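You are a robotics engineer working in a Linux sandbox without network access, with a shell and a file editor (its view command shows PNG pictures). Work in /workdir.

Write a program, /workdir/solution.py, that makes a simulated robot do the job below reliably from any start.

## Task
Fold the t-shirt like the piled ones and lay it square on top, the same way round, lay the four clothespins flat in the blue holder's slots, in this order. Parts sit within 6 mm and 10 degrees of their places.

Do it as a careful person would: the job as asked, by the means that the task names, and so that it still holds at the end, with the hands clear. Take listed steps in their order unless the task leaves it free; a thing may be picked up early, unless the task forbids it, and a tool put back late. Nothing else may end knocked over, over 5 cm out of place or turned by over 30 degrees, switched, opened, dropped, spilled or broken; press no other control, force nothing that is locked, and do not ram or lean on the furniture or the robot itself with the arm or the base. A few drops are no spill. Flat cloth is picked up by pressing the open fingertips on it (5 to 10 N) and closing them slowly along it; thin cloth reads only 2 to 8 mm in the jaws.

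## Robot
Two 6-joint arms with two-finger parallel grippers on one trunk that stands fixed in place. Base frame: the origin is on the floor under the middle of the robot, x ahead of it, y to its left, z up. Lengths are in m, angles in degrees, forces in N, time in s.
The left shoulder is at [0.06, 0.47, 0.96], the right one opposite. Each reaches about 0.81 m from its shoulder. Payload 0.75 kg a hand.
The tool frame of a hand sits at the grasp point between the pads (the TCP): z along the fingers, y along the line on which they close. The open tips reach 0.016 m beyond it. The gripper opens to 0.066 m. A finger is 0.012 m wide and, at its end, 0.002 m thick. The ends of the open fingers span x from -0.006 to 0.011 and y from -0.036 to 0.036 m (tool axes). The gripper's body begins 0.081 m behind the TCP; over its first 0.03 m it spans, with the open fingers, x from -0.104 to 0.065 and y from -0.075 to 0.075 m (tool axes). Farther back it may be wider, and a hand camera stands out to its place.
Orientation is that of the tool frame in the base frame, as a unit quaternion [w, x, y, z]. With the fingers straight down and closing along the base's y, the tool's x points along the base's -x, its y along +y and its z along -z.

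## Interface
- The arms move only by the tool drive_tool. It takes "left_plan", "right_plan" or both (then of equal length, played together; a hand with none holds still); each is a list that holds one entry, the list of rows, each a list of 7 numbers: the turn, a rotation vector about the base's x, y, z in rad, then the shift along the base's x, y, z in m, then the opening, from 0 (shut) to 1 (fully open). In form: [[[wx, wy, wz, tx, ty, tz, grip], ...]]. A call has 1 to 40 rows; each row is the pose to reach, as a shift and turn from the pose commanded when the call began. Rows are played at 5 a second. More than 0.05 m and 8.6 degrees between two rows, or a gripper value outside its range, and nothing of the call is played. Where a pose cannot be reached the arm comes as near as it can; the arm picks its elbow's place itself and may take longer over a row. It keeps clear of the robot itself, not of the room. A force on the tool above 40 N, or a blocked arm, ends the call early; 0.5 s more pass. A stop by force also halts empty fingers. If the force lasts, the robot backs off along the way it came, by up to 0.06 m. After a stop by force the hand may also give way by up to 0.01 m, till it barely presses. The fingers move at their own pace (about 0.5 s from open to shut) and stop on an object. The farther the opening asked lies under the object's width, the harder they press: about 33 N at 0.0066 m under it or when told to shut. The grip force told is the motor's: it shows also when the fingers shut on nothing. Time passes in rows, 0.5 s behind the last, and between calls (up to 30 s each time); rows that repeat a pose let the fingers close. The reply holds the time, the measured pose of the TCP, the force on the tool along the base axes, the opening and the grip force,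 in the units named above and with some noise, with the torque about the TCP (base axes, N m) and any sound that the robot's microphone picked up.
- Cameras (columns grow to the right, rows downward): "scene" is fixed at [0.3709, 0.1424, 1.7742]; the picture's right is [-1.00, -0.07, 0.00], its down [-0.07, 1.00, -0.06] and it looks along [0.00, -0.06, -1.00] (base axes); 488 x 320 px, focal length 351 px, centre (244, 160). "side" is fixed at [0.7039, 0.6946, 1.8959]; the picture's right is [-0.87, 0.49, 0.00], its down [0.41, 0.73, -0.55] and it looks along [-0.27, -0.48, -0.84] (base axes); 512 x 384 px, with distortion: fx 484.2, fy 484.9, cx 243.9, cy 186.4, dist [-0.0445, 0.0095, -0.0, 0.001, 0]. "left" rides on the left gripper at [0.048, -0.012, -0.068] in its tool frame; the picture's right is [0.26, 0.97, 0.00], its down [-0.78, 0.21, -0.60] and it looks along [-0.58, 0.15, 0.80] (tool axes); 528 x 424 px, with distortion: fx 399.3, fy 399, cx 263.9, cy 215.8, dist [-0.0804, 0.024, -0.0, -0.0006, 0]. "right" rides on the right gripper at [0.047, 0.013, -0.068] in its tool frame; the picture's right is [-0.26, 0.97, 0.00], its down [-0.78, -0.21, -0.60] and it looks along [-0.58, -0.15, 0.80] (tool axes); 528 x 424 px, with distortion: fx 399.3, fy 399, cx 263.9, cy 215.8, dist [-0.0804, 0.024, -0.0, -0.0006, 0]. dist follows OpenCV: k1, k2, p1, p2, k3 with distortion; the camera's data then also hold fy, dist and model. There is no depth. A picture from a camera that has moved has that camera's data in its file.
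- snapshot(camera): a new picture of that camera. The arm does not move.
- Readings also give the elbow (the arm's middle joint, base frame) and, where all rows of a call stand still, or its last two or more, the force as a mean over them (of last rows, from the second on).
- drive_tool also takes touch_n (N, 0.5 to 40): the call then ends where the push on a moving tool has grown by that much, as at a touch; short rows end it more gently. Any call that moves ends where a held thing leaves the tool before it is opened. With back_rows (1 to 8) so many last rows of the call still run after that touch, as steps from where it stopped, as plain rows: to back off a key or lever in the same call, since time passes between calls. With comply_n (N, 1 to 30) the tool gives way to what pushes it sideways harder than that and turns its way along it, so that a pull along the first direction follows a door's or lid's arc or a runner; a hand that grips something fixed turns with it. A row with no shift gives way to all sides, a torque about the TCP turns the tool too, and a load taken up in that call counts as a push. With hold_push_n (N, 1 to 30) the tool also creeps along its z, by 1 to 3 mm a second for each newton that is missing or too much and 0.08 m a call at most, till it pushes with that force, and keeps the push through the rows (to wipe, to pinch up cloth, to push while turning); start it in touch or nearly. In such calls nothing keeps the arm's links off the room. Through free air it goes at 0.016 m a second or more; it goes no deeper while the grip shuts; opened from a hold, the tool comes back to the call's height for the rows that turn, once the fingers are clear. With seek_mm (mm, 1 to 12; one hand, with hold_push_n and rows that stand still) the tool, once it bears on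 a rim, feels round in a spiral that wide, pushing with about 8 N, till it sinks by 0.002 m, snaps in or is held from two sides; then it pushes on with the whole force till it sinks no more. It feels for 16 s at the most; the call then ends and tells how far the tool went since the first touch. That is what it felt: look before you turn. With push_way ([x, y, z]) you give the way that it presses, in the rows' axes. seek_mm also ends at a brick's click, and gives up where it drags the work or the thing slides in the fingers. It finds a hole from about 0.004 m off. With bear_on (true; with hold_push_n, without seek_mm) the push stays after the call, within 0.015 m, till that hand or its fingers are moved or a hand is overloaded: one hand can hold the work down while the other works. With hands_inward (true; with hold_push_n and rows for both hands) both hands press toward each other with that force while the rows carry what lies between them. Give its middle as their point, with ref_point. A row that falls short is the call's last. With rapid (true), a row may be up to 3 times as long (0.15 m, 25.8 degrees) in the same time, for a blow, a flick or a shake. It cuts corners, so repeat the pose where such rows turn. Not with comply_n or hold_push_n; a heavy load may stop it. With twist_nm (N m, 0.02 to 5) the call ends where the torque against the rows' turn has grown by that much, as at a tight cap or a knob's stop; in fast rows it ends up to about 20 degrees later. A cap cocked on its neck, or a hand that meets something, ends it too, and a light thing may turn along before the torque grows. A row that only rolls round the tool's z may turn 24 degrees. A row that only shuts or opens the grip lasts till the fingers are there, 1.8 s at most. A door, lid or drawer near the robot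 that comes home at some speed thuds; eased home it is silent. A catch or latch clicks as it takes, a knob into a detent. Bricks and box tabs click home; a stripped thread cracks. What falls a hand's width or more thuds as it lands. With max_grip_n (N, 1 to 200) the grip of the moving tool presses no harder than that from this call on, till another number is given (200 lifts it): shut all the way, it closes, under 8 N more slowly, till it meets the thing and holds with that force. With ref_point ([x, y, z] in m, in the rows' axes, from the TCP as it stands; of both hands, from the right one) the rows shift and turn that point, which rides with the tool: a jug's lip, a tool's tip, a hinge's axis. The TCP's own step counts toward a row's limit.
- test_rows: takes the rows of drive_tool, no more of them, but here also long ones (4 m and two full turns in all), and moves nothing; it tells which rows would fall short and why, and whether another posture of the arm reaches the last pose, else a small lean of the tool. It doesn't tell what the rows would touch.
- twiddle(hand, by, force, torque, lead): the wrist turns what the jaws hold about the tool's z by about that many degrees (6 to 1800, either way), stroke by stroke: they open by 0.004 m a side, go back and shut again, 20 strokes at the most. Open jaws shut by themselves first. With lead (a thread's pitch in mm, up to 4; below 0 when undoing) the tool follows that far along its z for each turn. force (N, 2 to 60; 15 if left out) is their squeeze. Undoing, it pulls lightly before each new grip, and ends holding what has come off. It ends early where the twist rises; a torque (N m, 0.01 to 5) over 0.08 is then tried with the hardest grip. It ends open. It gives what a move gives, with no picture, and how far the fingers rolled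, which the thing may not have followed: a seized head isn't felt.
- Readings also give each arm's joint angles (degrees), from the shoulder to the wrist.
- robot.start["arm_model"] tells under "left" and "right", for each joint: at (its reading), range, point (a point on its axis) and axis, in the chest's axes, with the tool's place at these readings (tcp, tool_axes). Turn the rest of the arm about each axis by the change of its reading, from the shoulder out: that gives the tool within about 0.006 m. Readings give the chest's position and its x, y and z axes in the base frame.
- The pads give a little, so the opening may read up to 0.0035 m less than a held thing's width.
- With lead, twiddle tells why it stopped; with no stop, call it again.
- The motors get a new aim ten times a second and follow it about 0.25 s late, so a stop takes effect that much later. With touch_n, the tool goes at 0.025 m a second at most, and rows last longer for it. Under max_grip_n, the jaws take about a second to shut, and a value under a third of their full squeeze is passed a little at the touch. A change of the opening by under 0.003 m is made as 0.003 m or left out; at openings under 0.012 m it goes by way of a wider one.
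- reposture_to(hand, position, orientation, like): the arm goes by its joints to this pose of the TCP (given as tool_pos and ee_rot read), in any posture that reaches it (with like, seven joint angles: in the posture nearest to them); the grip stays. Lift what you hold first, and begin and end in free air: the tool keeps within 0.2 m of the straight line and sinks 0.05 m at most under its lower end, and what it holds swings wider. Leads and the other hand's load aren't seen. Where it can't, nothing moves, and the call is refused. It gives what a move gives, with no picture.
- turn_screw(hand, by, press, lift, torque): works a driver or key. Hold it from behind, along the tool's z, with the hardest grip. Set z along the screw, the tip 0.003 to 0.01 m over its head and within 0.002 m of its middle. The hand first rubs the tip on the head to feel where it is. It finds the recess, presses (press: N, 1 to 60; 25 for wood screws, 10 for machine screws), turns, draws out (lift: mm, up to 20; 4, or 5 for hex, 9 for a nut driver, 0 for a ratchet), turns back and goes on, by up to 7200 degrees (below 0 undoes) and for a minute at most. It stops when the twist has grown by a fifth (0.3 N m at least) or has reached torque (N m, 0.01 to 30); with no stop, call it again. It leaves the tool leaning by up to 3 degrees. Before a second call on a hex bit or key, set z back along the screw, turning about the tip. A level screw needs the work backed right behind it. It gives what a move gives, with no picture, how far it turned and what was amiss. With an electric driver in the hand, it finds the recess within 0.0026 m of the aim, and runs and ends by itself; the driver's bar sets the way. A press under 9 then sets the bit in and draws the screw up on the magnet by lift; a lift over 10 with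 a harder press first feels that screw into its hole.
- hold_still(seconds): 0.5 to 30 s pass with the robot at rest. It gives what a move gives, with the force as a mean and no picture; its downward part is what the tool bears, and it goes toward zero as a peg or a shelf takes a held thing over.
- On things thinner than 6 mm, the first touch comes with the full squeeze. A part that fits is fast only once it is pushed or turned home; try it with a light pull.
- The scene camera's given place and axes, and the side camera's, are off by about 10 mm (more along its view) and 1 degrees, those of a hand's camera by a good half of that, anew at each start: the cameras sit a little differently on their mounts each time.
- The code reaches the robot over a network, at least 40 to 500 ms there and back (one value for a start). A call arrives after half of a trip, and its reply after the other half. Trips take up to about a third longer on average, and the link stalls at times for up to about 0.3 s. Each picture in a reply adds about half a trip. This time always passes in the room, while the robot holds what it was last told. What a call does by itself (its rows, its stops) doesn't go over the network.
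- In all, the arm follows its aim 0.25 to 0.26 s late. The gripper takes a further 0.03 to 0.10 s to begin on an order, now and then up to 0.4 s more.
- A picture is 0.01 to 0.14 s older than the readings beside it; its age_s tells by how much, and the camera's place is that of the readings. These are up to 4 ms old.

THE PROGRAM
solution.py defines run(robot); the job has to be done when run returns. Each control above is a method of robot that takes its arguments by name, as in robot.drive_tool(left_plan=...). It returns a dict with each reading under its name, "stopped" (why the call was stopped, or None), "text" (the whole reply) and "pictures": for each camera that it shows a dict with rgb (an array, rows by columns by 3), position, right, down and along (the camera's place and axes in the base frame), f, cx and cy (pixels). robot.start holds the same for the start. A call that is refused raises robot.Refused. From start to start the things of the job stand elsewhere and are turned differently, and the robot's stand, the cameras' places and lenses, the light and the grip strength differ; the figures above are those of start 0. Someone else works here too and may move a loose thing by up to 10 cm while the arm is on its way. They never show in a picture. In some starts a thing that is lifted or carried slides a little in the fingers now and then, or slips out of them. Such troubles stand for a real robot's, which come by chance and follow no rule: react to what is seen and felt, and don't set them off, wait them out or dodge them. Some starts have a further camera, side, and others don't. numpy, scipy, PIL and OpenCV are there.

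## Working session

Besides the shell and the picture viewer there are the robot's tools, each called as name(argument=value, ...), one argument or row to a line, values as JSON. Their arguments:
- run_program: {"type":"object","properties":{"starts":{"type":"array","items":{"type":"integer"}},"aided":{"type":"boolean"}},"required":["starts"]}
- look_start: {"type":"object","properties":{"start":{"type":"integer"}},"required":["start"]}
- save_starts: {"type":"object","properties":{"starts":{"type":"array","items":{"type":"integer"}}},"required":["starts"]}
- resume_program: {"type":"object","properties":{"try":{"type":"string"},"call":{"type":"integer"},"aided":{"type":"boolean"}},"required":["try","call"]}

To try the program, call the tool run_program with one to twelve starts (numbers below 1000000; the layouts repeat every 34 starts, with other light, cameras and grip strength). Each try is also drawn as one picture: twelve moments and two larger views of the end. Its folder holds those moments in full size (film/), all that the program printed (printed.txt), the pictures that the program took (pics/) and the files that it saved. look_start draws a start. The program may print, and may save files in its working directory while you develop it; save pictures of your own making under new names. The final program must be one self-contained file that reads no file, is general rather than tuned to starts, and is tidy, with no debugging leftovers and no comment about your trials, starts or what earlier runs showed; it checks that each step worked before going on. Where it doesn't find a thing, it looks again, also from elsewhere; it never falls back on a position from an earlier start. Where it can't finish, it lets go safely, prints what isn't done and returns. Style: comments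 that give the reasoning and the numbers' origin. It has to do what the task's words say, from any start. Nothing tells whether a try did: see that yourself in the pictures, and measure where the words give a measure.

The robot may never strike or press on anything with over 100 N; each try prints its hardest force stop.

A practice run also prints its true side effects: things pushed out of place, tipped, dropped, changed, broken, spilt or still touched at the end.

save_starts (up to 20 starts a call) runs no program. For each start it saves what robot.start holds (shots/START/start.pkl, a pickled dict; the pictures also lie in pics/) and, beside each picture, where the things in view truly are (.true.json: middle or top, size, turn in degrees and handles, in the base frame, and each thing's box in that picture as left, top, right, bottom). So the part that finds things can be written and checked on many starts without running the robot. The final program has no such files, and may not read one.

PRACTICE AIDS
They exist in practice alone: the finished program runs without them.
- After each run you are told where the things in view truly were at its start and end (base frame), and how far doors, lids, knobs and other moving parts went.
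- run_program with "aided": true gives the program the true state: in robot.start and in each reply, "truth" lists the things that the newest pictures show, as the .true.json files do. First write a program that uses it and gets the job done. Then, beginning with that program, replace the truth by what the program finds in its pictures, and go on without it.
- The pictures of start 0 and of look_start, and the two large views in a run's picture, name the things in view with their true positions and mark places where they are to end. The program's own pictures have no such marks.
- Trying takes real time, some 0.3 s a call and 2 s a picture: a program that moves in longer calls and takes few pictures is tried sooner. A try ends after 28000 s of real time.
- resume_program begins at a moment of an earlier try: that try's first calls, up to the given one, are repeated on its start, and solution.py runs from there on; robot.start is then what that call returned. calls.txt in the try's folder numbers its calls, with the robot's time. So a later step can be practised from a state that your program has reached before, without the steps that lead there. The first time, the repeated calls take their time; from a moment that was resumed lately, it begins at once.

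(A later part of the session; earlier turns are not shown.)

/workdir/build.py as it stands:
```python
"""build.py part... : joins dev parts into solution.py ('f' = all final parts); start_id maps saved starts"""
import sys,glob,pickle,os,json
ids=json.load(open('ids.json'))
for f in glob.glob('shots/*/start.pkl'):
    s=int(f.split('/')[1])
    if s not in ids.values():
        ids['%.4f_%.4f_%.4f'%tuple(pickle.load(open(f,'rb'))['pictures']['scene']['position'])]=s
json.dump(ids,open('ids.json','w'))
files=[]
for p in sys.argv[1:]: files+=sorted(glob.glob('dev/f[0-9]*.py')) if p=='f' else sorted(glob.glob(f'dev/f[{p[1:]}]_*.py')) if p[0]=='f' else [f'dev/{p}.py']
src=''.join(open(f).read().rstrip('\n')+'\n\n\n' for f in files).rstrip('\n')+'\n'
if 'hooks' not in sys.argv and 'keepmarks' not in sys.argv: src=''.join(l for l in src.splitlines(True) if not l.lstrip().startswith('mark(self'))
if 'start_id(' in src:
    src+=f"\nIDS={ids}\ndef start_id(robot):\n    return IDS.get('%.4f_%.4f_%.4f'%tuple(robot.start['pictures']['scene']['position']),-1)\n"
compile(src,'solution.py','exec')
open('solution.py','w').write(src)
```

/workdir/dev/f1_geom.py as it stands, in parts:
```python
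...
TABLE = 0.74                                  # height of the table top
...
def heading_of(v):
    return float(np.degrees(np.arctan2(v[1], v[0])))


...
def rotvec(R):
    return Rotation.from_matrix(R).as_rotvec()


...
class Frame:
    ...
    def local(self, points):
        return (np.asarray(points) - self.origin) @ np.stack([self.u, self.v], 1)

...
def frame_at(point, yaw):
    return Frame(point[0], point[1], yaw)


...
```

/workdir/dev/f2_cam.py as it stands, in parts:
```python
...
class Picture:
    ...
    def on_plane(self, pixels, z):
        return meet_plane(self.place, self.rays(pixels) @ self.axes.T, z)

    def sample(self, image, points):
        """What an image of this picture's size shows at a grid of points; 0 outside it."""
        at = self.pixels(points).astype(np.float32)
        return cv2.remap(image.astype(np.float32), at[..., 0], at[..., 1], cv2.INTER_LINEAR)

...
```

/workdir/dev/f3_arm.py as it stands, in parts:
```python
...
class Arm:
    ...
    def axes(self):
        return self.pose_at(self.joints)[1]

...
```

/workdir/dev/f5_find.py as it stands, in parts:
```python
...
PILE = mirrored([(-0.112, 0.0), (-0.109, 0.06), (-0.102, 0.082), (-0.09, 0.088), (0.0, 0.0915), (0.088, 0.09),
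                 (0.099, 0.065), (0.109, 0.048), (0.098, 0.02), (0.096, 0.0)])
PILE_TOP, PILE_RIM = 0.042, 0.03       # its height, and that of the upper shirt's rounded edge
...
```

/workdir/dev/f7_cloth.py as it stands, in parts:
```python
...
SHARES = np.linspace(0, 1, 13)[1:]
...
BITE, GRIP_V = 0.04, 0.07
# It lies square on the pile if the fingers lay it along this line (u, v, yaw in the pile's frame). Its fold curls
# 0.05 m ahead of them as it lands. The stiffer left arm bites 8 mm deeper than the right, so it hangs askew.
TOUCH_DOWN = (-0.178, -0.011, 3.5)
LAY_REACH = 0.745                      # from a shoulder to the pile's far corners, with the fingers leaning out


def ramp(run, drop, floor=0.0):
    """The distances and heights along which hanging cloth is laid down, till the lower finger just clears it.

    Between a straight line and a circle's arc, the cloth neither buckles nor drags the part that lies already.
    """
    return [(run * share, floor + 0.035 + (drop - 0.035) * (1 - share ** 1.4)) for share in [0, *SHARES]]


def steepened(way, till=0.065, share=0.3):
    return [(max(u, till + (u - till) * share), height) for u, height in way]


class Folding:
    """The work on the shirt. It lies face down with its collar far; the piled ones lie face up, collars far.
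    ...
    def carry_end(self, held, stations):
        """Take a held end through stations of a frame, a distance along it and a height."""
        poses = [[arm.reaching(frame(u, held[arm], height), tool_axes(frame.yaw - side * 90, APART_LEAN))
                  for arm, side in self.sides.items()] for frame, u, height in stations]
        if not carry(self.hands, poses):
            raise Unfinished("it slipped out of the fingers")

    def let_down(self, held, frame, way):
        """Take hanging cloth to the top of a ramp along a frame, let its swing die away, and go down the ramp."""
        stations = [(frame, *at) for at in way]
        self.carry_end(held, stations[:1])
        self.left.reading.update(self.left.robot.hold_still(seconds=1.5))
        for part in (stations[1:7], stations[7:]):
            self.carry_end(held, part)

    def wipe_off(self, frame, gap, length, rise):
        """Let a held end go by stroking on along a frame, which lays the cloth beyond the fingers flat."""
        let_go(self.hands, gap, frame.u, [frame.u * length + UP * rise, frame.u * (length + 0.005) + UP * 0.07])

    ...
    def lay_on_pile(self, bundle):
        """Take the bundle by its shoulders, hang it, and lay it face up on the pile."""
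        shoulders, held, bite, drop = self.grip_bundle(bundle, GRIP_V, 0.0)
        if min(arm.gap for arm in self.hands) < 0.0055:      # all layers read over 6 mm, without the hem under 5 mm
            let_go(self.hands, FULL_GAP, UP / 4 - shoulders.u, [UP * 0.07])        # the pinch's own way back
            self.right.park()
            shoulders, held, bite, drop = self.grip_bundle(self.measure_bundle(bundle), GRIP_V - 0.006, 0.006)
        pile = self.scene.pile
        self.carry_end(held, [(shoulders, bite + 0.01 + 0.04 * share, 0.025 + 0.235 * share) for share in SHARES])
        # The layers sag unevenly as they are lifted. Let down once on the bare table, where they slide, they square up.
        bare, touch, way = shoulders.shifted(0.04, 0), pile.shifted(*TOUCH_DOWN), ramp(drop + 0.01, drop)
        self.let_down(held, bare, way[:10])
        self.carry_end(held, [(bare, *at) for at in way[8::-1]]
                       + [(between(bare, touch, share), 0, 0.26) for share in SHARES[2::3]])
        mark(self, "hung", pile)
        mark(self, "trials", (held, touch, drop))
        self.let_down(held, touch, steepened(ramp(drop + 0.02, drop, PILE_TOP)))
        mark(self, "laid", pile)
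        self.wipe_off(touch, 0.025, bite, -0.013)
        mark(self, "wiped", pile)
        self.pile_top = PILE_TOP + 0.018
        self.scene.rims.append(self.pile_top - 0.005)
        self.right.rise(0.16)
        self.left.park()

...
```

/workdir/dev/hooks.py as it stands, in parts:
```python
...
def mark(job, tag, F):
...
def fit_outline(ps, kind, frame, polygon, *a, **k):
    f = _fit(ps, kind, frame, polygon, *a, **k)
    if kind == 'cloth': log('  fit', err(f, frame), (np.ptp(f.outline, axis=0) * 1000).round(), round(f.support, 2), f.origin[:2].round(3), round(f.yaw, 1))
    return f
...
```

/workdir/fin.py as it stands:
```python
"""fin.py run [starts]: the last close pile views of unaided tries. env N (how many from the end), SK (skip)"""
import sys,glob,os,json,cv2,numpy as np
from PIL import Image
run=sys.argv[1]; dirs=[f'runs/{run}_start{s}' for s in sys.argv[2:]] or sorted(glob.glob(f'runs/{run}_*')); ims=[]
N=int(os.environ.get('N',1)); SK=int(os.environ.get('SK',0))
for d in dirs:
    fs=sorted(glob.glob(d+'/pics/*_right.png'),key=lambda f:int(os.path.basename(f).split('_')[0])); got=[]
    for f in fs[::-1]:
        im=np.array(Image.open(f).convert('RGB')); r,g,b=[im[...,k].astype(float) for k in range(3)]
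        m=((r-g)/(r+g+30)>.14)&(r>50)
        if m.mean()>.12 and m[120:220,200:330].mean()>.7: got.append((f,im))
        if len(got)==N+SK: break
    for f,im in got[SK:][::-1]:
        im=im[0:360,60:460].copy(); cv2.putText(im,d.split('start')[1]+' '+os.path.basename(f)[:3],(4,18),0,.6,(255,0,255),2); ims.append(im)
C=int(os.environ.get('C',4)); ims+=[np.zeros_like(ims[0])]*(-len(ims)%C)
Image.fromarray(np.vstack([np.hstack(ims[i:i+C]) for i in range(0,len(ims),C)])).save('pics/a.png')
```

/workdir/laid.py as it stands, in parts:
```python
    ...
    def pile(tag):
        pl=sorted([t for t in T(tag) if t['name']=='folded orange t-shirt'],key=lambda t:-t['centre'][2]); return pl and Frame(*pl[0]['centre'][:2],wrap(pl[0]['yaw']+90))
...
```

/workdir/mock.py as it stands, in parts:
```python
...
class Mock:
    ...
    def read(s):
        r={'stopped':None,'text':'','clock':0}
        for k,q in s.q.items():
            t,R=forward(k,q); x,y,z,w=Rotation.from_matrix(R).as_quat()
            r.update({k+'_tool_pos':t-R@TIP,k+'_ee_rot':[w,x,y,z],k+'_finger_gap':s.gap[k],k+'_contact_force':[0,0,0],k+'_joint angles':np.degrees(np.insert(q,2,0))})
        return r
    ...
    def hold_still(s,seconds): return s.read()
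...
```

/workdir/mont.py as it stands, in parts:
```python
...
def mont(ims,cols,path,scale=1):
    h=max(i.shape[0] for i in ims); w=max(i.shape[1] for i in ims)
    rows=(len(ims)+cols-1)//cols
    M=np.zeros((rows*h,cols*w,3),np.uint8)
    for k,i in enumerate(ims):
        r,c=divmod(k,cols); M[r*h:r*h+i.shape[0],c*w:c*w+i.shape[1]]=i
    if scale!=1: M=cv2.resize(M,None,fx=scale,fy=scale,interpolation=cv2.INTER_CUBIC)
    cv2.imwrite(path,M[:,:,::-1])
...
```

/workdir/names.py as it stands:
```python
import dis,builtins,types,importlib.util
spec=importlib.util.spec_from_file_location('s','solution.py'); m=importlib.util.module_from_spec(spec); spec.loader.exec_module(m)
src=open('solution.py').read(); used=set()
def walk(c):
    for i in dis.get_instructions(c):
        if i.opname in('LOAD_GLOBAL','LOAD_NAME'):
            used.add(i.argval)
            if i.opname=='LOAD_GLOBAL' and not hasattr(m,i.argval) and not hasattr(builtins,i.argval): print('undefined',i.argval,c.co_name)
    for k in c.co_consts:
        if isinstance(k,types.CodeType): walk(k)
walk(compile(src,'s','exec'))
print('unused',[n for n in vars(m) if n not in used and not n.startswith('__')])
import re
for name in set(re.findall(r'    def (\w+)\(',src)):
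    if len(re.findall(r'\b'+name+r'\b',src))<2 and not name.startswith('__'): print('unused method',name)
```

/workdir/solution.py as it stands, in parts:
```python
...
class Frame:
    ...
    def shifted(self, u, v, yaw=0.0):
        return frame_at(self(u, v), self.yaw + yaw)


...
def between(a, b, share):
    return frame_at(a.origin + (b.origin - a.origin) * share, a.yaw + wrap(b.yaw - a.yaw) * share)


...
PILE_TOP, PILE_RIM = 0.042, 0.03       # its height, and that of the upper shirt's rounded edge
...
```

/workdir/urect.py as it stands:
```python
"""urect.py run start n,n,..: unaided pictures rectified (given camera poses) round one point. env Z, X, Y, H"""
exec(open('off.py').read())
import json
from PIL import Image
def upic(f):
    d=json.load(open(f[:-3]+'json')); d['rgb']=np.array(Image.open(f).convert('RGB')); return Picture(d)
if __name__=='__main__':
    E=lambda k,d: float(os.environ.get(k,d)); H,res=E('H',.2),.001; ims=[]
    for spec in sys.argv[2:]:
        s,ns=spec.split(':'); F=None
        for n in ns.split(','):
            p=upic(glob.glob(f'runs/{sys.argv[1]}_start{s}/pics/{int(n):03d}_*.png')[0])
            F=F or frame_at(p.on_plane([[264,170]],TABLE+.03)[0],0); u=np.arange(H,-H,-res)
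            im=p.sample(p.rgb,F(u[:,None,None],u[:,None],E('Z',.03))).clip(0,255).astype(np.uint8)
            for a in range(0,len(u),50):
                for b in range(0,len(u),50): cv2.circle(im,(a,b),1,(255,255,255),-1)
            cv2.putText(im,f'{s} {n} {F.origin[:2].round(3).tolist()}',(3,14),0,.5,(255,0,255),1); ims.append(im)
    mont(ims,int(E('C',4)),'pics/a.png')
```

```bash
cd /workdir
python3 - <<'E'
def sub(p,a,b):
    s=open(p).read(); assert s.count(a)==1,(p,a); open(p,'w').write(s.replace(a,b))
p='dev/f7_cloth.py'
sub(p,'''def steepened(way, till=0.065, share=0.3):
    return [(max(u, till + (u - till) * share), height) for u, height in way]


''','')
sub(p,'''def ramp(run, drop, floor=0.0):''','''def ramp(run, drop, floor=0.0, steep=0.0):''')
sub(p,'''nor drags the part that lies already.
    """
    return [(run * share, floor + 0.035 + (drop - 0.035) * (1 - share ** 1.4)) for share in [0, *SHARES]]
''','''nor drags the part that lies already.
    Up to the distance `steep` the way is nearly plumb, so that cloth lands there whether it hangs long or short.
    """
    return [(max(run * share, 0.3 * run * share + 0.7 * steep), floor + 0.035 + (drop - 0.035) * (1 - share ** 1.4))
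            for share in [0, *SHARES]]
''')
sub(p,'''# It lies square on the pile if the fingers lay it along this line (u, v, yaw in the pile's frame). Its fold curls
# 0.05 m ahead of them as it lands. The stiffer left arm bites 8 mm deeper than the right, so it hangs askew.
TOUCH_DOWN = (-0.178, -0.011, 3.5)
''','''# It lies square on the pile if the fingers lay it along this line (u, v, yaw in the pile's frame), with its fold
# landing this far along it. The stiffer left arm bites 8 mm deeper than the right, so it hangs a little askew.
LAYING_LINE, LANDING = (-0.179, -0.012, 1.0), 0.065
''')
sub(p,'''        bare, touch, way = shoulders.shifted(0.04, 0), pile.shifted(*TOUCH_DOWN), ramp(drop + 0.01, drop)
''','''        bare, way = shoulders.shifted(0.04, 0), ramp(drop + 0.01, drop)
''')
sub(p,'''        self.carry_end(held, [(bare, *at) for at in way[8::-1]]
                       + [(between(bare, touch, share), 0, 0.26) for share in SHARES[2::3]])
''','''        line, laying = pile.shifted(*LAYING_LINE), ramp(drop + 0.02, drop, PILE_TOP, LANDING)
        self.carry_end(held, [(bare, *at) for at in way[8::-1]]
                       + [(between(bare, line, share), laying[0][0] * share, 0.26) for share in SHARES[2::3]])
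''')
sub(p,'''        mark(self, "trials", (held, touch, drop))
        self.let_down(held, touch, steepened(ramp(drop + 0.02, drop, PILE_TOP)))
''','''        self.let_down(held, line, laying)
''')
sub(p,"self.wipe_off(touch, 0.025","self.wipe_off(line, 0.025")
sub(p,"hold_still(seconds=1.5)","hold_still(seconds=2.5)")
E
sed -n '/def lay_on_pile/,/def smooth_collar/p' dev/f7_cloth.py; grep -n "TOUCH_DOWN" dev/f*.py dev/hooks.py mock.py; awk 'length>120' dev/f[0-9]*.py; FULL=1 timeout 500 python3 mock.py 29 2>&1 | tail; python3 build.py f; python3 names.py; cp solution.py old/final046.py
```

```text
    def lay_on_pile(self, bundle):
        """Take the bundle by its shoulders, hang it, and lay it face up on the pile."""
        shoulders, held, bite, drop = self.grip_bundle(bundle, GRIP_V, 0.0)
        if min(arm.gap for arm in self.hands) < 0.0055:      # all layers read over 6 mm, without the hem under 5 mm
            let_go(self.hands, FULL_GAP, UP / 4 - shoulders.u, [UP * 0.07])        # the pinch's own way back
            self.right.park()
            shoulders, held, bite, drop = self.grip_bundle(self.measure_bundle(bundle), GRIP_V - 0.006, 0.006)
        pile = self.scene.pile
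        self.carry_end(held, [(shoulders, bite + 0.01 + 0.04 * share, 0.025 + 0.235 * share) for share in SHARES])
        # The layers sag unevenly as they are lifted. Let down once on the bare table, where they slide, they square up.
        bare, way = shoulders.shifted(0.04, 0), ramp(drop + 0.01, drop)
        self.let_down(held, bare, way[:10])
        line, laying = pile.shifted(*LAYING_LINE), ramp(drop + 0.02, drop, PILE_TOP, LANDING)
        self.carry_end(held, [(bare, *at) for at in way[8::-1]]
                       + [(between(bare, line, share), laying[0][0] * share, 0.26) for share in SHARES[2::3]])
        mark(self, "hung", pile)
        self.let_down(held, line, laying)
        mark(self, "laid", pile)
        self.wipe_off(line, 0.025, bite, -0.013)
        mark(self, "wiped", pile)
        self.pile_top = PILE_TOP + 0.018
        self.scene.rims.append(self.pile_top - 0.005)
        self.right.rise(0.16)
        self.left.park()

    def smooth_collar(self):
29 incomplete
unused ['run']
```

```bash
cd /workdir; FULL=1 timeout 500 python3 mock.py 3 0 2>&1 | tail -4
```

```text
3 parked 1 in [] y 0.16 ['r', 115, 9, 'r', 'r', 'r', 'r'] 384 87 2152 {'C:lJ6': 111, 'T:lJ6': 111}
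0 parked 2 in [] y 0.17 ['l', 'r', 80, 10, 'r', 'r', 'r', 'r'] 395 87 2280 {}
```

run_program(
  starts=[3004,3005,3006,3007,3008,3009,3010,3011,3012,3013,3014,3015],
)

```text
start 3004: the program ran to its end; ended at 647 s after 383 calls; force stops 0; side effects: none; picture: runs/046_start3004/film.png
truly, at the start (base frame, m): orange t-shirt middle [0.534, 0.217, 0.742], its own corners (two of the hem, then the upper outer ends) [[0.306, 0.047, 0.742], [0.3, 0.379, 0.742], [0.645, 0.471, 0.743], [0.653, -0.033, 0.743]], the middle of its top edge [0.737, 0.221, 0.742], 100% lying open; blue holder middle [0.361, -0.315, 0.746], turned -164.0 degrees; clothespin middle [0.279, -0.071, 0.748], turned 82.0 degrees; clothespin middle [0.326, -0.051, 0.748], turned -90.0 degrees; clothespin middle [0.407, -0.035, 0.748], turned 102.0 degrees; clothespin middle [0.358, -0.17, 0.748], turned -82.0 degrees; folded orange t-shirt middle [0.627, -0.218, 0.771], turned -80.0 degrees; folded orange t-shirt middle [0.638, -0.206, 0.75], turned -82.0 degrees
truly, at the end (base frame, m): orange t-shirt middle [0.607, -0.215, 0.793], its own corners (two of the hem, then the upper outer ends) [[0.682, -0.123, 0.799], [0.71, -0.254, 0.8], [0.613, -0.153, 0.796], [0.607, -0.26, 0.79]], the middle of its top edge [0.698, -0.201, 0.79], 27% lying open; blue holder middle [0.362, -0.315, 0.746], turned -164.0 degrees; clothespin middle [0.378, -0.31, 0.754], turned 105.0 degrees; clothespin middle [0.41, -0.301, 0.754], turned -74.0 degrees; clothespin middle [0.348, -0.318, 0.754], turned 105.0 degrees; clothespin middle [0.317, -0.327, 0.754], turned -74.0 degrees; mustard pot middle [0.347, 0.579, 0.757], turned 90.0 degrees; pepper pot middle [0.307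, 0.634, 0.768], turned 90.0 degrees; salt pot middle [0.382, 0.634, 0.768], turned 90.0 degrees; egg spoon middle [0.345, 0.685, 0.748], turned -88.0 degrees; breakfast tray middle [0.547, 0.783, 0.751], turned -90.0 degrees

start 3005: the program ran to its end; ended at 703 s after 435 calls; force stops 0; side effects: none; picture: runs/046_start3005/film.png
truly, at the start (base frame, m): orange t-shirt middle [0.523, 0.34, 0.742], its own corners (two of the hem, then the upper outer ends) [[0.304, 0.157, 0.742], [0.28, 0.489, 0.742], [0.619, 0.601, 0.743], [0.656, 0.097, 0.743]], the middle of its top edge [0.725, 0.355, 0.742], 100% lying open; blue holder middle [0.386, -0.207, 0.746], turned -80.0 degrees; clothespin middle [0.309, -0.103, 0.748], turned 175.0 degrees; clothespin middle [0.34, -0.002, 0.748], turned -93.0 degrees; clothespin middle [0.39, -0.031, 0.748], turned 102.0 degrees; clothespin middle [0.412, 0.081, 0.748], turned 58.0 degrees; folded orange t-shirt middle [0.621, -0.103, 0.771], turned -95.0 degrees; folded orange t-shirt middle [0.631, -0.105, 0.75], turned -98.0 degrees
truly, at the end (base frame, m): orange t-shirt middle [0.608, -0.097, 0.793], its own corners (two of the hem, then the upper outer ends) [[0.715, -0.064, 0.81], [0.712, -0.139, 0.793], [0.616, -0.036, 0.802], [0.615, -0.146, 0.792]], the middle of its top edge [0.705, -0.105, 0.792], 28% lying open; blue holder middle [0.392, -0.214, 0.746], turned -81.0 degrees; clothespin middle [0.385, -0.168, 0.754], turned -170.0 degrees; clothespin middle [0.388, -0.201, 0.754], turned -171.0 degrees; clothespin middle [0.396, -0.231, 0.754], turned 8.0 degrees; clothespin middle [0.399, -0.263, 0.754], turned -171.0 degrees; mustard pot middle [0.347, 0.679, 0.757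], turned 90.0 degrees; pepper pot middle [0.307, 0.734, 0.768], turned 90.0 degrees; salt pot middle [0.382, 0.734, 0.768], turned 90.0 degrees; egg spoon middle [0.345, 0.785, 0.748], turned -88.0 degrees; egg spoon middle [0.345, 0.834, 0.748], turned -92.0 degrees

start 3006: the program ran to its end; ended at 650 s after 404 calls; force stops 0; side effects: none; picture: runs/046_start3006/film.png
truly, at the start (base frame, m): orange t-shirt middle [0.564, 0.273, 0.742], its own corners (two of the hem, then the upper outer ends) [[0.327, 0.114, 0.742], [0.338, 0.446, 0.742], [0.687, 0.521, 0.743], [0.671, 0.017, 0.743]], the middle of its top edge [0.767, 0.266, 0.742], 100% lying open; blue holder middle [0.413, -0.246, 0.746], turned -123.0 degrees; clothespin middle [0.351, -0.078, 0.748], turned 95.0 degrees; clothespin middle [0.399, -0.09, 0.748], turned -83.0 degrees; clothespin middle [0.445, -0.081, 0.748], turned 91.0 degrees; clothespin middle [0.537, 0.023, 0.748], turned -107.0 degrees
truly, at the end (base frame, m): orange t-shirt middle [0.641, -0.178, 0.793], its own corners (two of the hem, then the upper outer ends) [[0.737, -0.171, 0.79], [0.723, -0.248, 0.797], [0.654, -0.125, 0.796], [0.65, -0.219, 0.791]], the middle of its top edge [0.739, -0.186, 0.791], 27% lying open; blue holder middle [0.413, -0.246, 0.746], turned -123.0 degrees; clothespin middle [0.422, -0.232, 0.754], turned -34.0 degrees; clothespin middle [0.405, -0.259, 0.754], turned 146.0 degrees; clothespin middle [0.388, -0.286, 0.754], turned -34.0 degrees; clothespin middle [0.44, -0.207, 0.754], turned -32.0 degrees; mustard pot middle [0.397, 0.629, 0.757], turned 90.0 degrees; pepper pot middle [0.357, 0.684, 0.768], turned 90.0 degrees; salt pot middle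 [0.432, 0.684, 0.768], turned 90.0 degrees; egg spoon middle [0.395, 0.735, 0.748], turned -88.0 degrees; egg spoon middle [0.395, 0.784, 0.748], turned -92.0 degrees; egg cup middle [0.359, 0.846, 0.758], turned 90.0 degrees

start 3007: the program ran to its end; ended at 732 s after 431 calls; force stops 1, the hardest at 40 N; side effects: none; picture: runs/046_start3007/film.png
truly, at the start (base frame, m): orange t-shirt middle [0.549, 0.295, 0.742], its own corners (two of the hem, then the upper outer ends) [[0.315, 0.132, 0.742], [0.32, 0.465, 0.742], [0.667, 0.546, 0.743], [0.66, 0.041, 0.743]], the middle of its top edge [0.752, 0.292, 0.742], 100% lying open; blue holder middle [0.437, -0.204, 0.746], turned -100.0 degrees; clothespin middle [0.342, 0.063, 0.748], turned 102.0 degrees; clothespin middle [0.394, -0.045, 0.748], turned 105.0 degrees; clothespin middle [0.437, -0.048, 0.748], turned 88.0 degrees; clothespin middle [0.527, 0.018, 0.748], turned -104.0 degrees
truly, at the end (base frame, m): orange t-shirt middle [0.685, -0.076, 0.793], its own corners (two of the hem, then the upper outer ends) [[0.808, -0.021, 0.798], [0.772, -0.134, 0.796], [0.681, -0.022, 0.795], [0.692, -0.123, 0.791]], the middle of its top edge [0.779, -0.09, 0.788], 28% lying open; blue holder middle [0.437, -0.204, 0.746], turned -100.0 degrees; clothespin middle [0.428, -0.252, 0.754], turned -10.0 degrees; clothespin middle [0.448, -0.157, 0.754], turned -9.0 degrees; clothespin middle [0.438, -0.189, 0.754], turned -10.0 degrees; clothespin middle [0.435, -0.22, 0.754], turned 170.0 degrees; mustard pot middle [0.397, 0.679, 0.757], turned 90.0 degrees; pepper pot middle [0.357, 0.734, 0.768], turned 90.0 degrees; salt pot middle [0.432, 0.734, 0.768],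 turned 90.0 degrees; egg spoon middle [0.395, 0.785, 0.748], turned -88.0 degrees; egg spoon middle [0.395, 0.834, 0.748], turned -92.0 degrees

start 3008: the program ran to its end; ended at 655 s after 396 calls; force stops 0; side effects: none; picture: runs/046_start3008/film.png
truly, at the start (base frame, m): orange t-shirt middle [0.532, 0.34, 0.742], its own corners (two of the hem, then the upper outer ends) [[0.302, 0.172, 0.742], [0.299, 0.505, 0.742], [0.645, 0.593, 0.743], [0.648, 0.089, 0.743]], the middle of its top edge [0.735, 0.342, 0.742], 100% lying open; blue holder middle [0.349, -0.207, 0.746], turned 76.0 degrees; clothespin middle [0.285, 0.013, 0.748], turned 81.0 degrees; clothespin middle [0.345, -0.057, 0.748], turned -108.0 degrees; clothespin middle [0.405, -0.022, 0.748], turned 86.0 degrees; clothespin middle [0.425, 0.084, 0.748], turned 147.0 degrees; folded orange t-shirt middle [0.623, -0.156, 0.771], turned -80.0 degrees; folded orange t-shirt middle [0.634, -0.144, 0.75], turned -83.0 degrees
truly, at the end (base frame, m): orange t-shirt middle [0.606, -0.155, 0.793], its own corners (two of the hem, then the upper outer ends) [[0.702, -0.106, 0.792], [0.718, -0.168, 0.798], [0.597, -0.098, 0.8], [0.613, -0.207, 0.795]], the middle of its top edge [0.7, -0.139, 0.792], 27% lying open; blue holder middle [0.349, -0.211, 0.746], turned 75.0 degrees; clothespin middle [0.354, -0.197, 0.754], turned -15.0 degrees; clothespin middle [0.334, -0.259, 0.754], turned 165.0 degrees; clothespin middle [0.361, -0.167, 0.754], turned -15.0 degrees; clothespin middle [0.344, -0.229, 0.754], turned 166.0 degrees; mustard pot middle [0.347, 0.679, 0.757], turned 90.0 degrees; pepper pot middle [0.307, 0.734, 0.768], turned 90.0 degrees

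start 3009: the program ran to its end; ended at 575 s after 367 calls; force stops 0; side effects: none; picture: runs/046_start3009/film.png
truly, at the start (base frame, m): orange t-shirt middle [0.495, 0.208, 0.742], its own corners (two of the hem, then the upper outer ends) [[0.277, 0.025, 0.742], [0.251, 0.357, 0.742], [0.59, 0.469, 0.743], [0.629, -0.034, 0.743]], the middle of its top edge [0.697, 0.224, 0.742], 100% lying open; blue holder middle [0.289, -0.309, 0.746], turned -82.0 degrees; clothespin middle [0.324, -0.051, 0.748], turned 109.0 degrees; clothespin middle [0.254, -0.03, 0.748], turned -71.0 degrees; clothespin middle [0.256, -0.148, 0.748], turned 64.0 degrees; clothespin middle [0.391, -0.198, 0.748], turned -75.0 degrees; folded orange t-shirt middle [0.63, -0.215, 0.771], turned -70.0 degrees; folded orange t-shirt middle [0.639, -0.206, 0.75], turned -72.0 degrees
truly, at the end (base frame, m): orange t-shirt middle [0.607, -0.22, 0.796], its own corners (two of the hem, then the upper outer ends) [[0.703, -0.168, 0.792], [0.715, -0.235, 0.797], [0.598, -0.164, 0.795], [0.619, -0.263, 0.808]], the middle of its top edge [0.695, -0.194, 0.794], 26% lying open; blue holder middle [0.289, -0.309, 0.746], turned -82.0 degrees; clothespin middle [0.291, -0.325, 0.754], turned 8.0 degrees; clothespin middle [0.295, -0.357, 0.754], turned -173.0 degrees; clothespin middle [0.287, -0.295, 0.754], turned 8.0 degrees; clothespin middle [0.283, -0.261, 0.754], turned -174.0 degrees; breakfast tray middle [0.497, 0.783, 0.751], turned -90.0 degrees

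start 3010: the program ran to its end; ended at 590 s after 371 calls; force stops 0; side effects: none; picture: runs/046_start3010/film.png
truly, at the start (base frame, m): orange t-shirt middle [0.47, 0.326, 0.742], its own corners (two of the hem, then the upper outer ends) [[0.23, 0.172, 0.742], [0.248, 0.505, 0.742], [0.599, 0.571, 0.743], [0.571, 0.067, 0.743]], the middle of its top edge [0.673, 0.314, 0.742], 100% lying open; blue holder middle [0.283, -0.195, 0.746], turned -92.0 degrees; clothespin middle [0.401, -0.199, 0.748], turned -113.0 degrees; clothespin middle [0.281, 0.02, 0.748], turned -68.0 degrees; clothespin middle [0.348, -0.022, 0.748], turned 95.0 degrees; clothespin middle [0.399, 0.018, 0.748], turned -74.0 degrees; folded orange t-shirt middle [0.584, -0.099, 0.771], turned -115.0 degrees; folded orange t-shirt middle [0.593, -0.094, 0.75], turned -117.0 degrees
truly, at the end (base frame, m): orange t-shirt middle [0.567, -0.081, 0.794], its own corners (two of the hem, then the upper outer ends) [[0.664, -0.108, 0.791], [0.623, -0.162, 0.795], [0.597, -0.026, 0.803], [0.559, -0.142, 0.791]], the middle of its top edge [0.656, -0.118, 0.793], 27% lying open; blue holder middle [0.283, -0.195, 0.746], turned -92.0 degrees; clothespin middle [0.283, -0.148, 0.754], turned 178.0 degrees; clothespin middle [0.281, -0.211, 0.754], turned 178.0 degrees; clothespin middle [0.282, -0.179, 0.754], turned -1.0 degrees; clothespin middle [0.283, -0.242, 0.754], turned 177.0 degrees; mustard pot middle [0.297, 0.679, 0.757], turned 90.0 degrees

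start 3011: the program ran to its end; ended at 670 s after 439 calls; force stops 1, the hardest at 40 N; side effects: none; picture: runs/046_start3011/film.png
truly, at the start (base frame, m): orange t-shirt middle [0.6, 0.253, 0.742], its own corners (two of the hem, then the upper outer ends) [[0.363, 0.094, 0.742], [0.374, 0.427, 0.742], [0.723, 0.501, 0.743], [0.707, -0.003, 0.743]], the middle of its top edge [0.803, 0.246, 0.742], 100% lying open; blue holder middle [0.422, -0.239, 0.746], turned 174.0 degrees; clothespin middle [0.353, -0.036, 0.748], turned 86.0 degrees; clothespin middle [0.393, -0.117, 0.748], turned -94.0 degrees; clothespin middle [0.451, -0.062, 0.748], turned 96.0 degrees; clothespin middle [0.524, 0.023, 0.748], turned -106.0 degrees
truly, at the end (base frame, m): orange t-shirt middle [0.67, -0.183, 0.794], its own corners (two of the hem, then the upper outer ends) [[0.714, -0.054, 0.791], [0.784, -0.174, 0.797], [0.644, -0.131, 0.795], [0.693, -0.233, 0.797]], the middle of its top edge [0.752, -0.144, 0.787], 28% lying open; blue holder middle [0.422, -0.239, 0.746], turned 174.0 degrees; clothespin middle [0.437, -0.239, 0.754], turned 83.0 degrees; clothespin middle [0.374, -0.234, 0.754], turned -95.0 degrees; clothespin middle [0.406, -0.234, 0.754], turned 83.0 degrees; clothespin middle [0.469, -0.244, 0.754], turned 82.0 degrees

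start 3012: the program ran to its end; ended at 693 s after 414 calls; force stops 0; side effects: none; picture: runs/046_start3012/film.png
truly, at the start (base frame, m): orange t-shirt middle [0.504, 0.249, 0.742], its own corners (two of the hem, then the upper outer ends) [[0.267, 0.091, 0.742], [0.278, 0.423, 0.742], [0.627, 0.497, 0.743], [0.61, -0.007, 0.743]], the middle of its top edge [0.707, 0.242, 0.742], 100% lying open; blue holder middle [0.377, -0.292, 0.746], turned 170.0 degrees; clothespin middle [0.29, -0.132, 0.748], turned 73.0 degrees; clothespin middle [0.353, -0.052, 0.748], turned -90.0 degrees; clothespin middle [0.44, -0.036, 0.748], turned -56.0 degrees; clothespin middle [0.533, -0.085, 0.748], turned 155.0 degrees; folded orange t-shirt middle [0.587, -0.249, 0.771], turned -89.0 degrees; folded orange t-shirt middle [0.597, -0.245, 0.75], turned -91.0 degrees
truly, at the end (base frame, m): orange t-shirt middle [0.568, -0.249, 0.797], its own corners (two of the hem, then the upper outer ends) [[0.668, -0.2, 0.805], [0.636, -0.327, 0.794], [0.57, -0.213, 0.797], [0.576, -0.3, 0.797]], the middle of its top edge [0.655, -0.273, 0.799], 25% lying open; blue holder middle [0.378, -0.291, 0.746], turned 169.0 degrees; clothespin middle [0.363, -0.287, 0.754], turned 79.0 degrees; clothespin middle [0.396, -0.294, 0.754], turned -101.0 degrees; clothespin middle [0.427, -0.302, 0.754], turned -101.0 degrees; clothespin middle [0.333, -0.281, 0.754], turned -100.0 degrees; mustard pot middle [0.347, 0.579, 0.757], turned 90.0 degrees; pepper pot middle [0.307, 0.634, 0.768], turned 90.0 degrees; salt pot middle [0.382, 0.634, 0.768], turned 90.0 degrees; egg spoon middle [0.344, 0.686, 0.748], turned -88.0 degrees; egg spoon middle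 [0.344, 0.734, 0.748], turned -92.0 degrees; egg cup middle [0.309, 0.797, 0.758], turned 90.0 degrees; egg cup middle [0.381, 0.797, 0.758], turned 90.0 degrees; breakfast tray middle [0.547, 0.784, 0.751], turned -90.0 degrees

start 3013: the program ran to its end; ended at 774 s after 421 calls; force stops 0; side effects: none; picture: runs/046_start3013/film.png
truly, at the start (base frame, m): orange t-shirt middle [0.518, 0.301, 0.742], its own corners (two of the hem, then the upper outer ends) [[0.286, 0.134, 0.742], [0.286, 0.467, 0.742], [0.633, 0.553, 0.743], [0.633, 0.048, 0.743]], the middle of its top edge [0.721, 0.301, 0.742], 100% lying open; blue holder middle [0.367, -0.194, 0.746], turned 74.0 degrees; clothespin middle [0.377, 0.065, 0.748], turned 108.0 degrees; clothespin middle [0.307, -0.052, 0.748], turned -87.0 degrees; clothespin middle [0.533, 0.001, 0.748], turned 165.0 degrees; clothespin middle [0.475, -0.085, 0.748], turned -86.0 degrees
truly, at the end (base frame, m): orange t-shirt middle [0.632, -0.163, 0.795], its own corners (two of the hem, then the upper outer ends) [[0.741, -0.136, 0.791], [0.735, -0.206, 0.799], [0.643, -0.103, 0.799], [0.645, -0.215, 0.791]], the middle of its top edge [0.732, -0.165, 0.793], 26% lying open; blue holder middle [0.367, -0.194, 0.746], turned 74.0 degrees; clothespin middle [0.352, -0.242, 0.754], turned -17.0 degrees; clothespin middle [0.37, -0.18, 0.754], turned 164.0 degrees; clothespin middle [0.381, -0.15, 0.754], turned 163.0 degrees; clothespin middle [0.363, -0.211, 0.754], turned 163.0 degrees

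start 3014: the program ran to its end; ended at 699 s after 462 calls; force stops 0; side effects: none; picture: runs/046_start3014/film.png
truly, at the start (base frame, m): orange t-shirt middle [0.628, 0.284, 0.742], its own corners (two of the hem, then the upper outer ends) [[0.398, 0.116, 0.742], [0.395, 0.449, 0.742], [0.741, 0.537, 0.743], [0.745, 0.033, 0.743]], the middle of its top edge [0.831, 0.285, 0.742], 100% lying open; blue holder middle [0.412, -0.26, 0.746], turned -82.0 degrees; clothespin middle [0.439, -0.009, 0.748], turned -18.0 degrees; clothespin middle [0.336, -0.019, 0.748], turned 60.0 degrees; clothespin middle [0.432, -0.123, 0.748], turned 104.0 degrees; clothespin middle [0.486, -0.112, 0.748], turned -107.0 degrees; folded orange t-shirt middle [0.644, -0.201, 0.771], turned -88.0 degrees; folded orange t-shirt middle [0.654, -0.196, 0.75], turned -91.0 degrees
truly, at the end (base frame, m): orange t-shirt middle [0.615, -0.203, 0.795], its own corners (two of the hem, then the upper outer ends) [[0.714, -0.153, 0.802], [0.714, -0.246, 0.806], [0.609, -0.145, 0.797], [0.616, -0.257, 0.792]], the middle of its top edge [0.708, -0.197, 0.799], 26% lying open; blue holder middle [0.412, -0.26, 0.746], turned -82.0 degrees; clothespin middle [0.408, -0.246, 0.754], turned 7.0 degrees; clothespin middle [0.419, -0.308, 0.754], turned 9.0 degrees; clothespin middle [0.413, -0.276, 0.754], turned 8.0 degrees; clothespin middle [0.407, -0.212, 0.754], turned -173.0 degrees; mustard pot middle [0.397, 0.629, 0.757], turned 90.0 degrees; pepper pot middle [0.357, 0.684, 0.768], turned 90.0 degrees; salt pot middle [0.432, 0.684, 0.768], turned 90.0 degrees; egg spoon middle [0.395, 0.735, 0.748], turned -88.0 degrees; egg spoon middle [0.395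, 0.784, 0.748], turned -92.0 degrees

start 3015: the program ran to its end; ended at 669 s after 406 calls; force stops 0; side effects: none; picture: runs/046_start3015/film.png
truly, at the start (base frame, m): orange t-shirt middle [0.568, 0.251, 0.742], its own corners (two of the hem, then the upper outer ends) [[0.337, 0.084, 0.742], [0.337, 0.417, 0.742], [0.683, 0.503, 0.743], [0.683, -0.002, 0.743]], the middle of its top edge [0.771, 0.251, 0.742], 100% lying open; blue holder middle [0.398, -0.245, 0.746], turned 22.0 degrees; clothespin middle [0.327, -0.073, 0.748], turned 85.0 degrees; clothespin middle [0.38, -0.065, 0.748], turned -83.0 degrees; clothespin middle [0.442, -0.002, 0.748], turned 71.0 degrees; clothespin middle [0.525, 0.023, 0.748], turned 168.0 degrees
truly, at the end (base frame, m): orange t-shirt middle [0.633, -0.21, 0.795], its own corners (two of the hem, then the upper outer ends) [[0.746, -0.167, 0.794], [0.705, -0.26, 0.8], [0.636, -0.152, 0.799], [0.634, -0.26, 0.796]], the middle of its top edge [0.735, -0.204, 0.792], 26% lying open; blue holder middle [0.399, -0.245, 0.746], turned 22.0 degrees; clothespin middle [0.412, -0.241, 0.754], turned 113.0 degrees; clothespin middle [0.384, -0.25, 0.754], turned -68.0 degrees; clothespin middle [0.355, -0.265, 0.754], turned 110.0 degrees; clothespin middle [0.443, -0.227, 0.754], turned -68.0 degrees; mustard pot middle [0.397, 0.629, 0.757], turned 90.0 degrees; pepper pot middle [0.357, 0.684, 0.768], turned 90.0 degrees; salt pot middle [0.432, 0.684, 0.768], turned 90.0 degrees; egg spoon middle [0.395, 0.735, 0.748], turned -88.0 degrees
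```

```bash
cd /workdir; for s in runs/046_*; do echo -n "$(cat $s/printed.txt | head -c 300)"; done; cat > ujudge.py <<'E'
"""ujudge.py run: laid shirt rectified in the frame of the pile as fitted just before laying (same viewpoint)"""
exec(open('urect.py').read().split("if __name__")[0])
run=sys.argv[1]; ims=[]; res,H,W=.001,.18,.155
for d in [f'runs/{run}_start{s}' for s in sys.argv[2:]] or sorted(glob.glob(f'runs/{run}_*')):
    fs=sorted(glob.glob(d+'/pics/*.png')); k=max(i for i,f in enumerate(fs) if 'left' in f)
    R=[f for f in fs[:k] if 'right' in f]; a=upic(R[-2]); after=[upic(f) for f in fs[k+1:k+3]]
    b=min(after,key=lambda p:np.linalg.norm(p.place-a.place)+abs(rotvec(p.axes@a.axes.T)).sum()*.1)
    yaw=heading_of(a.axes[:,1]); best=None
    for dy in(-25,-10,5):
      for du in(0,.04):
        g=frame_at(a.on_plane([[264,170]],TABLE+.04)[0],yaw+dy).shifted(du,0); f=fit_outline([a],'cloth',g,PILE,[PILE_RIM],gate=.05)
        if not best or f.support>best.support: best=f
    F=best; u=np.arange(H,-H,-res); v=np.arange(W,-W,-res); px=lambda q:(int((W-q[1])/res),int((H-q[0])/res))
    im=b.sample(b.rgb,F(u[:,None,None],v[:,None],.052)).clip(0,255).astype(np.uint8)
    cv2.rectangle(im,px((.1145,.0945)),px((-.1145,-.0945)),(0,255,255),1); cv2.rectangle(im,px((.0895,.0695)),px((-.0895,-.0695)),(0,120,255),1)
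    rim=F.local(b.on_plane(b.rim('cloth'),TABLE+.052))*1000; rim=rim[(abs(rim)<170).all(1)]
    print(d[-4:],'support %.2f'%F.support,'moved %.0f'%(np.linalg.norm(b.place-a.place)*1000),'far %.0f left %.0f right %.0f nearmost %.0f'%(rim[:,0].max(),rim[:,1].max(),rim[:,1].min(),rim[:,0].min()))
    cv2.putText(im,d[-4:],(3,14),0,.5,(255,0,255),1); ims.append(im)
mont(ims,6,'pics/b.png')
E
python3 ujudge.py 046; SK=1 python3 fin.py 046
```

```text
3004 support 0.59 moved 24 far 103 left 97 right -94 nearmost -119
3005 support 0.70 moved 23 far 109 left 99 right -100 nearmost -113
3006 support 0.58 moved 15 far 107 left 103 right -95 nearmost -113
3007 support 0.59 moved 19 far 103 left 98 right -88 nearmost -125
3008 support 0.29 moved 22 far 100 left 88 right -109 nearmost -121
3009 support 0.54 moved 18 far 109 left 101 right -107 nearmost -123
3010 support 0.49 moved 14 far 99 left 85 right -99 nearmost -110
3011 support 0.54 moved 10 far 121 left 93 right -115 nearmost -118
3012 support 0.50 moved 19 far 107 left 97 right -108 nearmost -121
3013 support 0.57 moved 23 far 103 left 97 right -103 nearmost -111
3014 support 0.65 moved 25 far 103 left 92 right -106 nearmost -115
3015 support 0.60 moved 16 far 106 left 90 right -105 nearmost -115
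```

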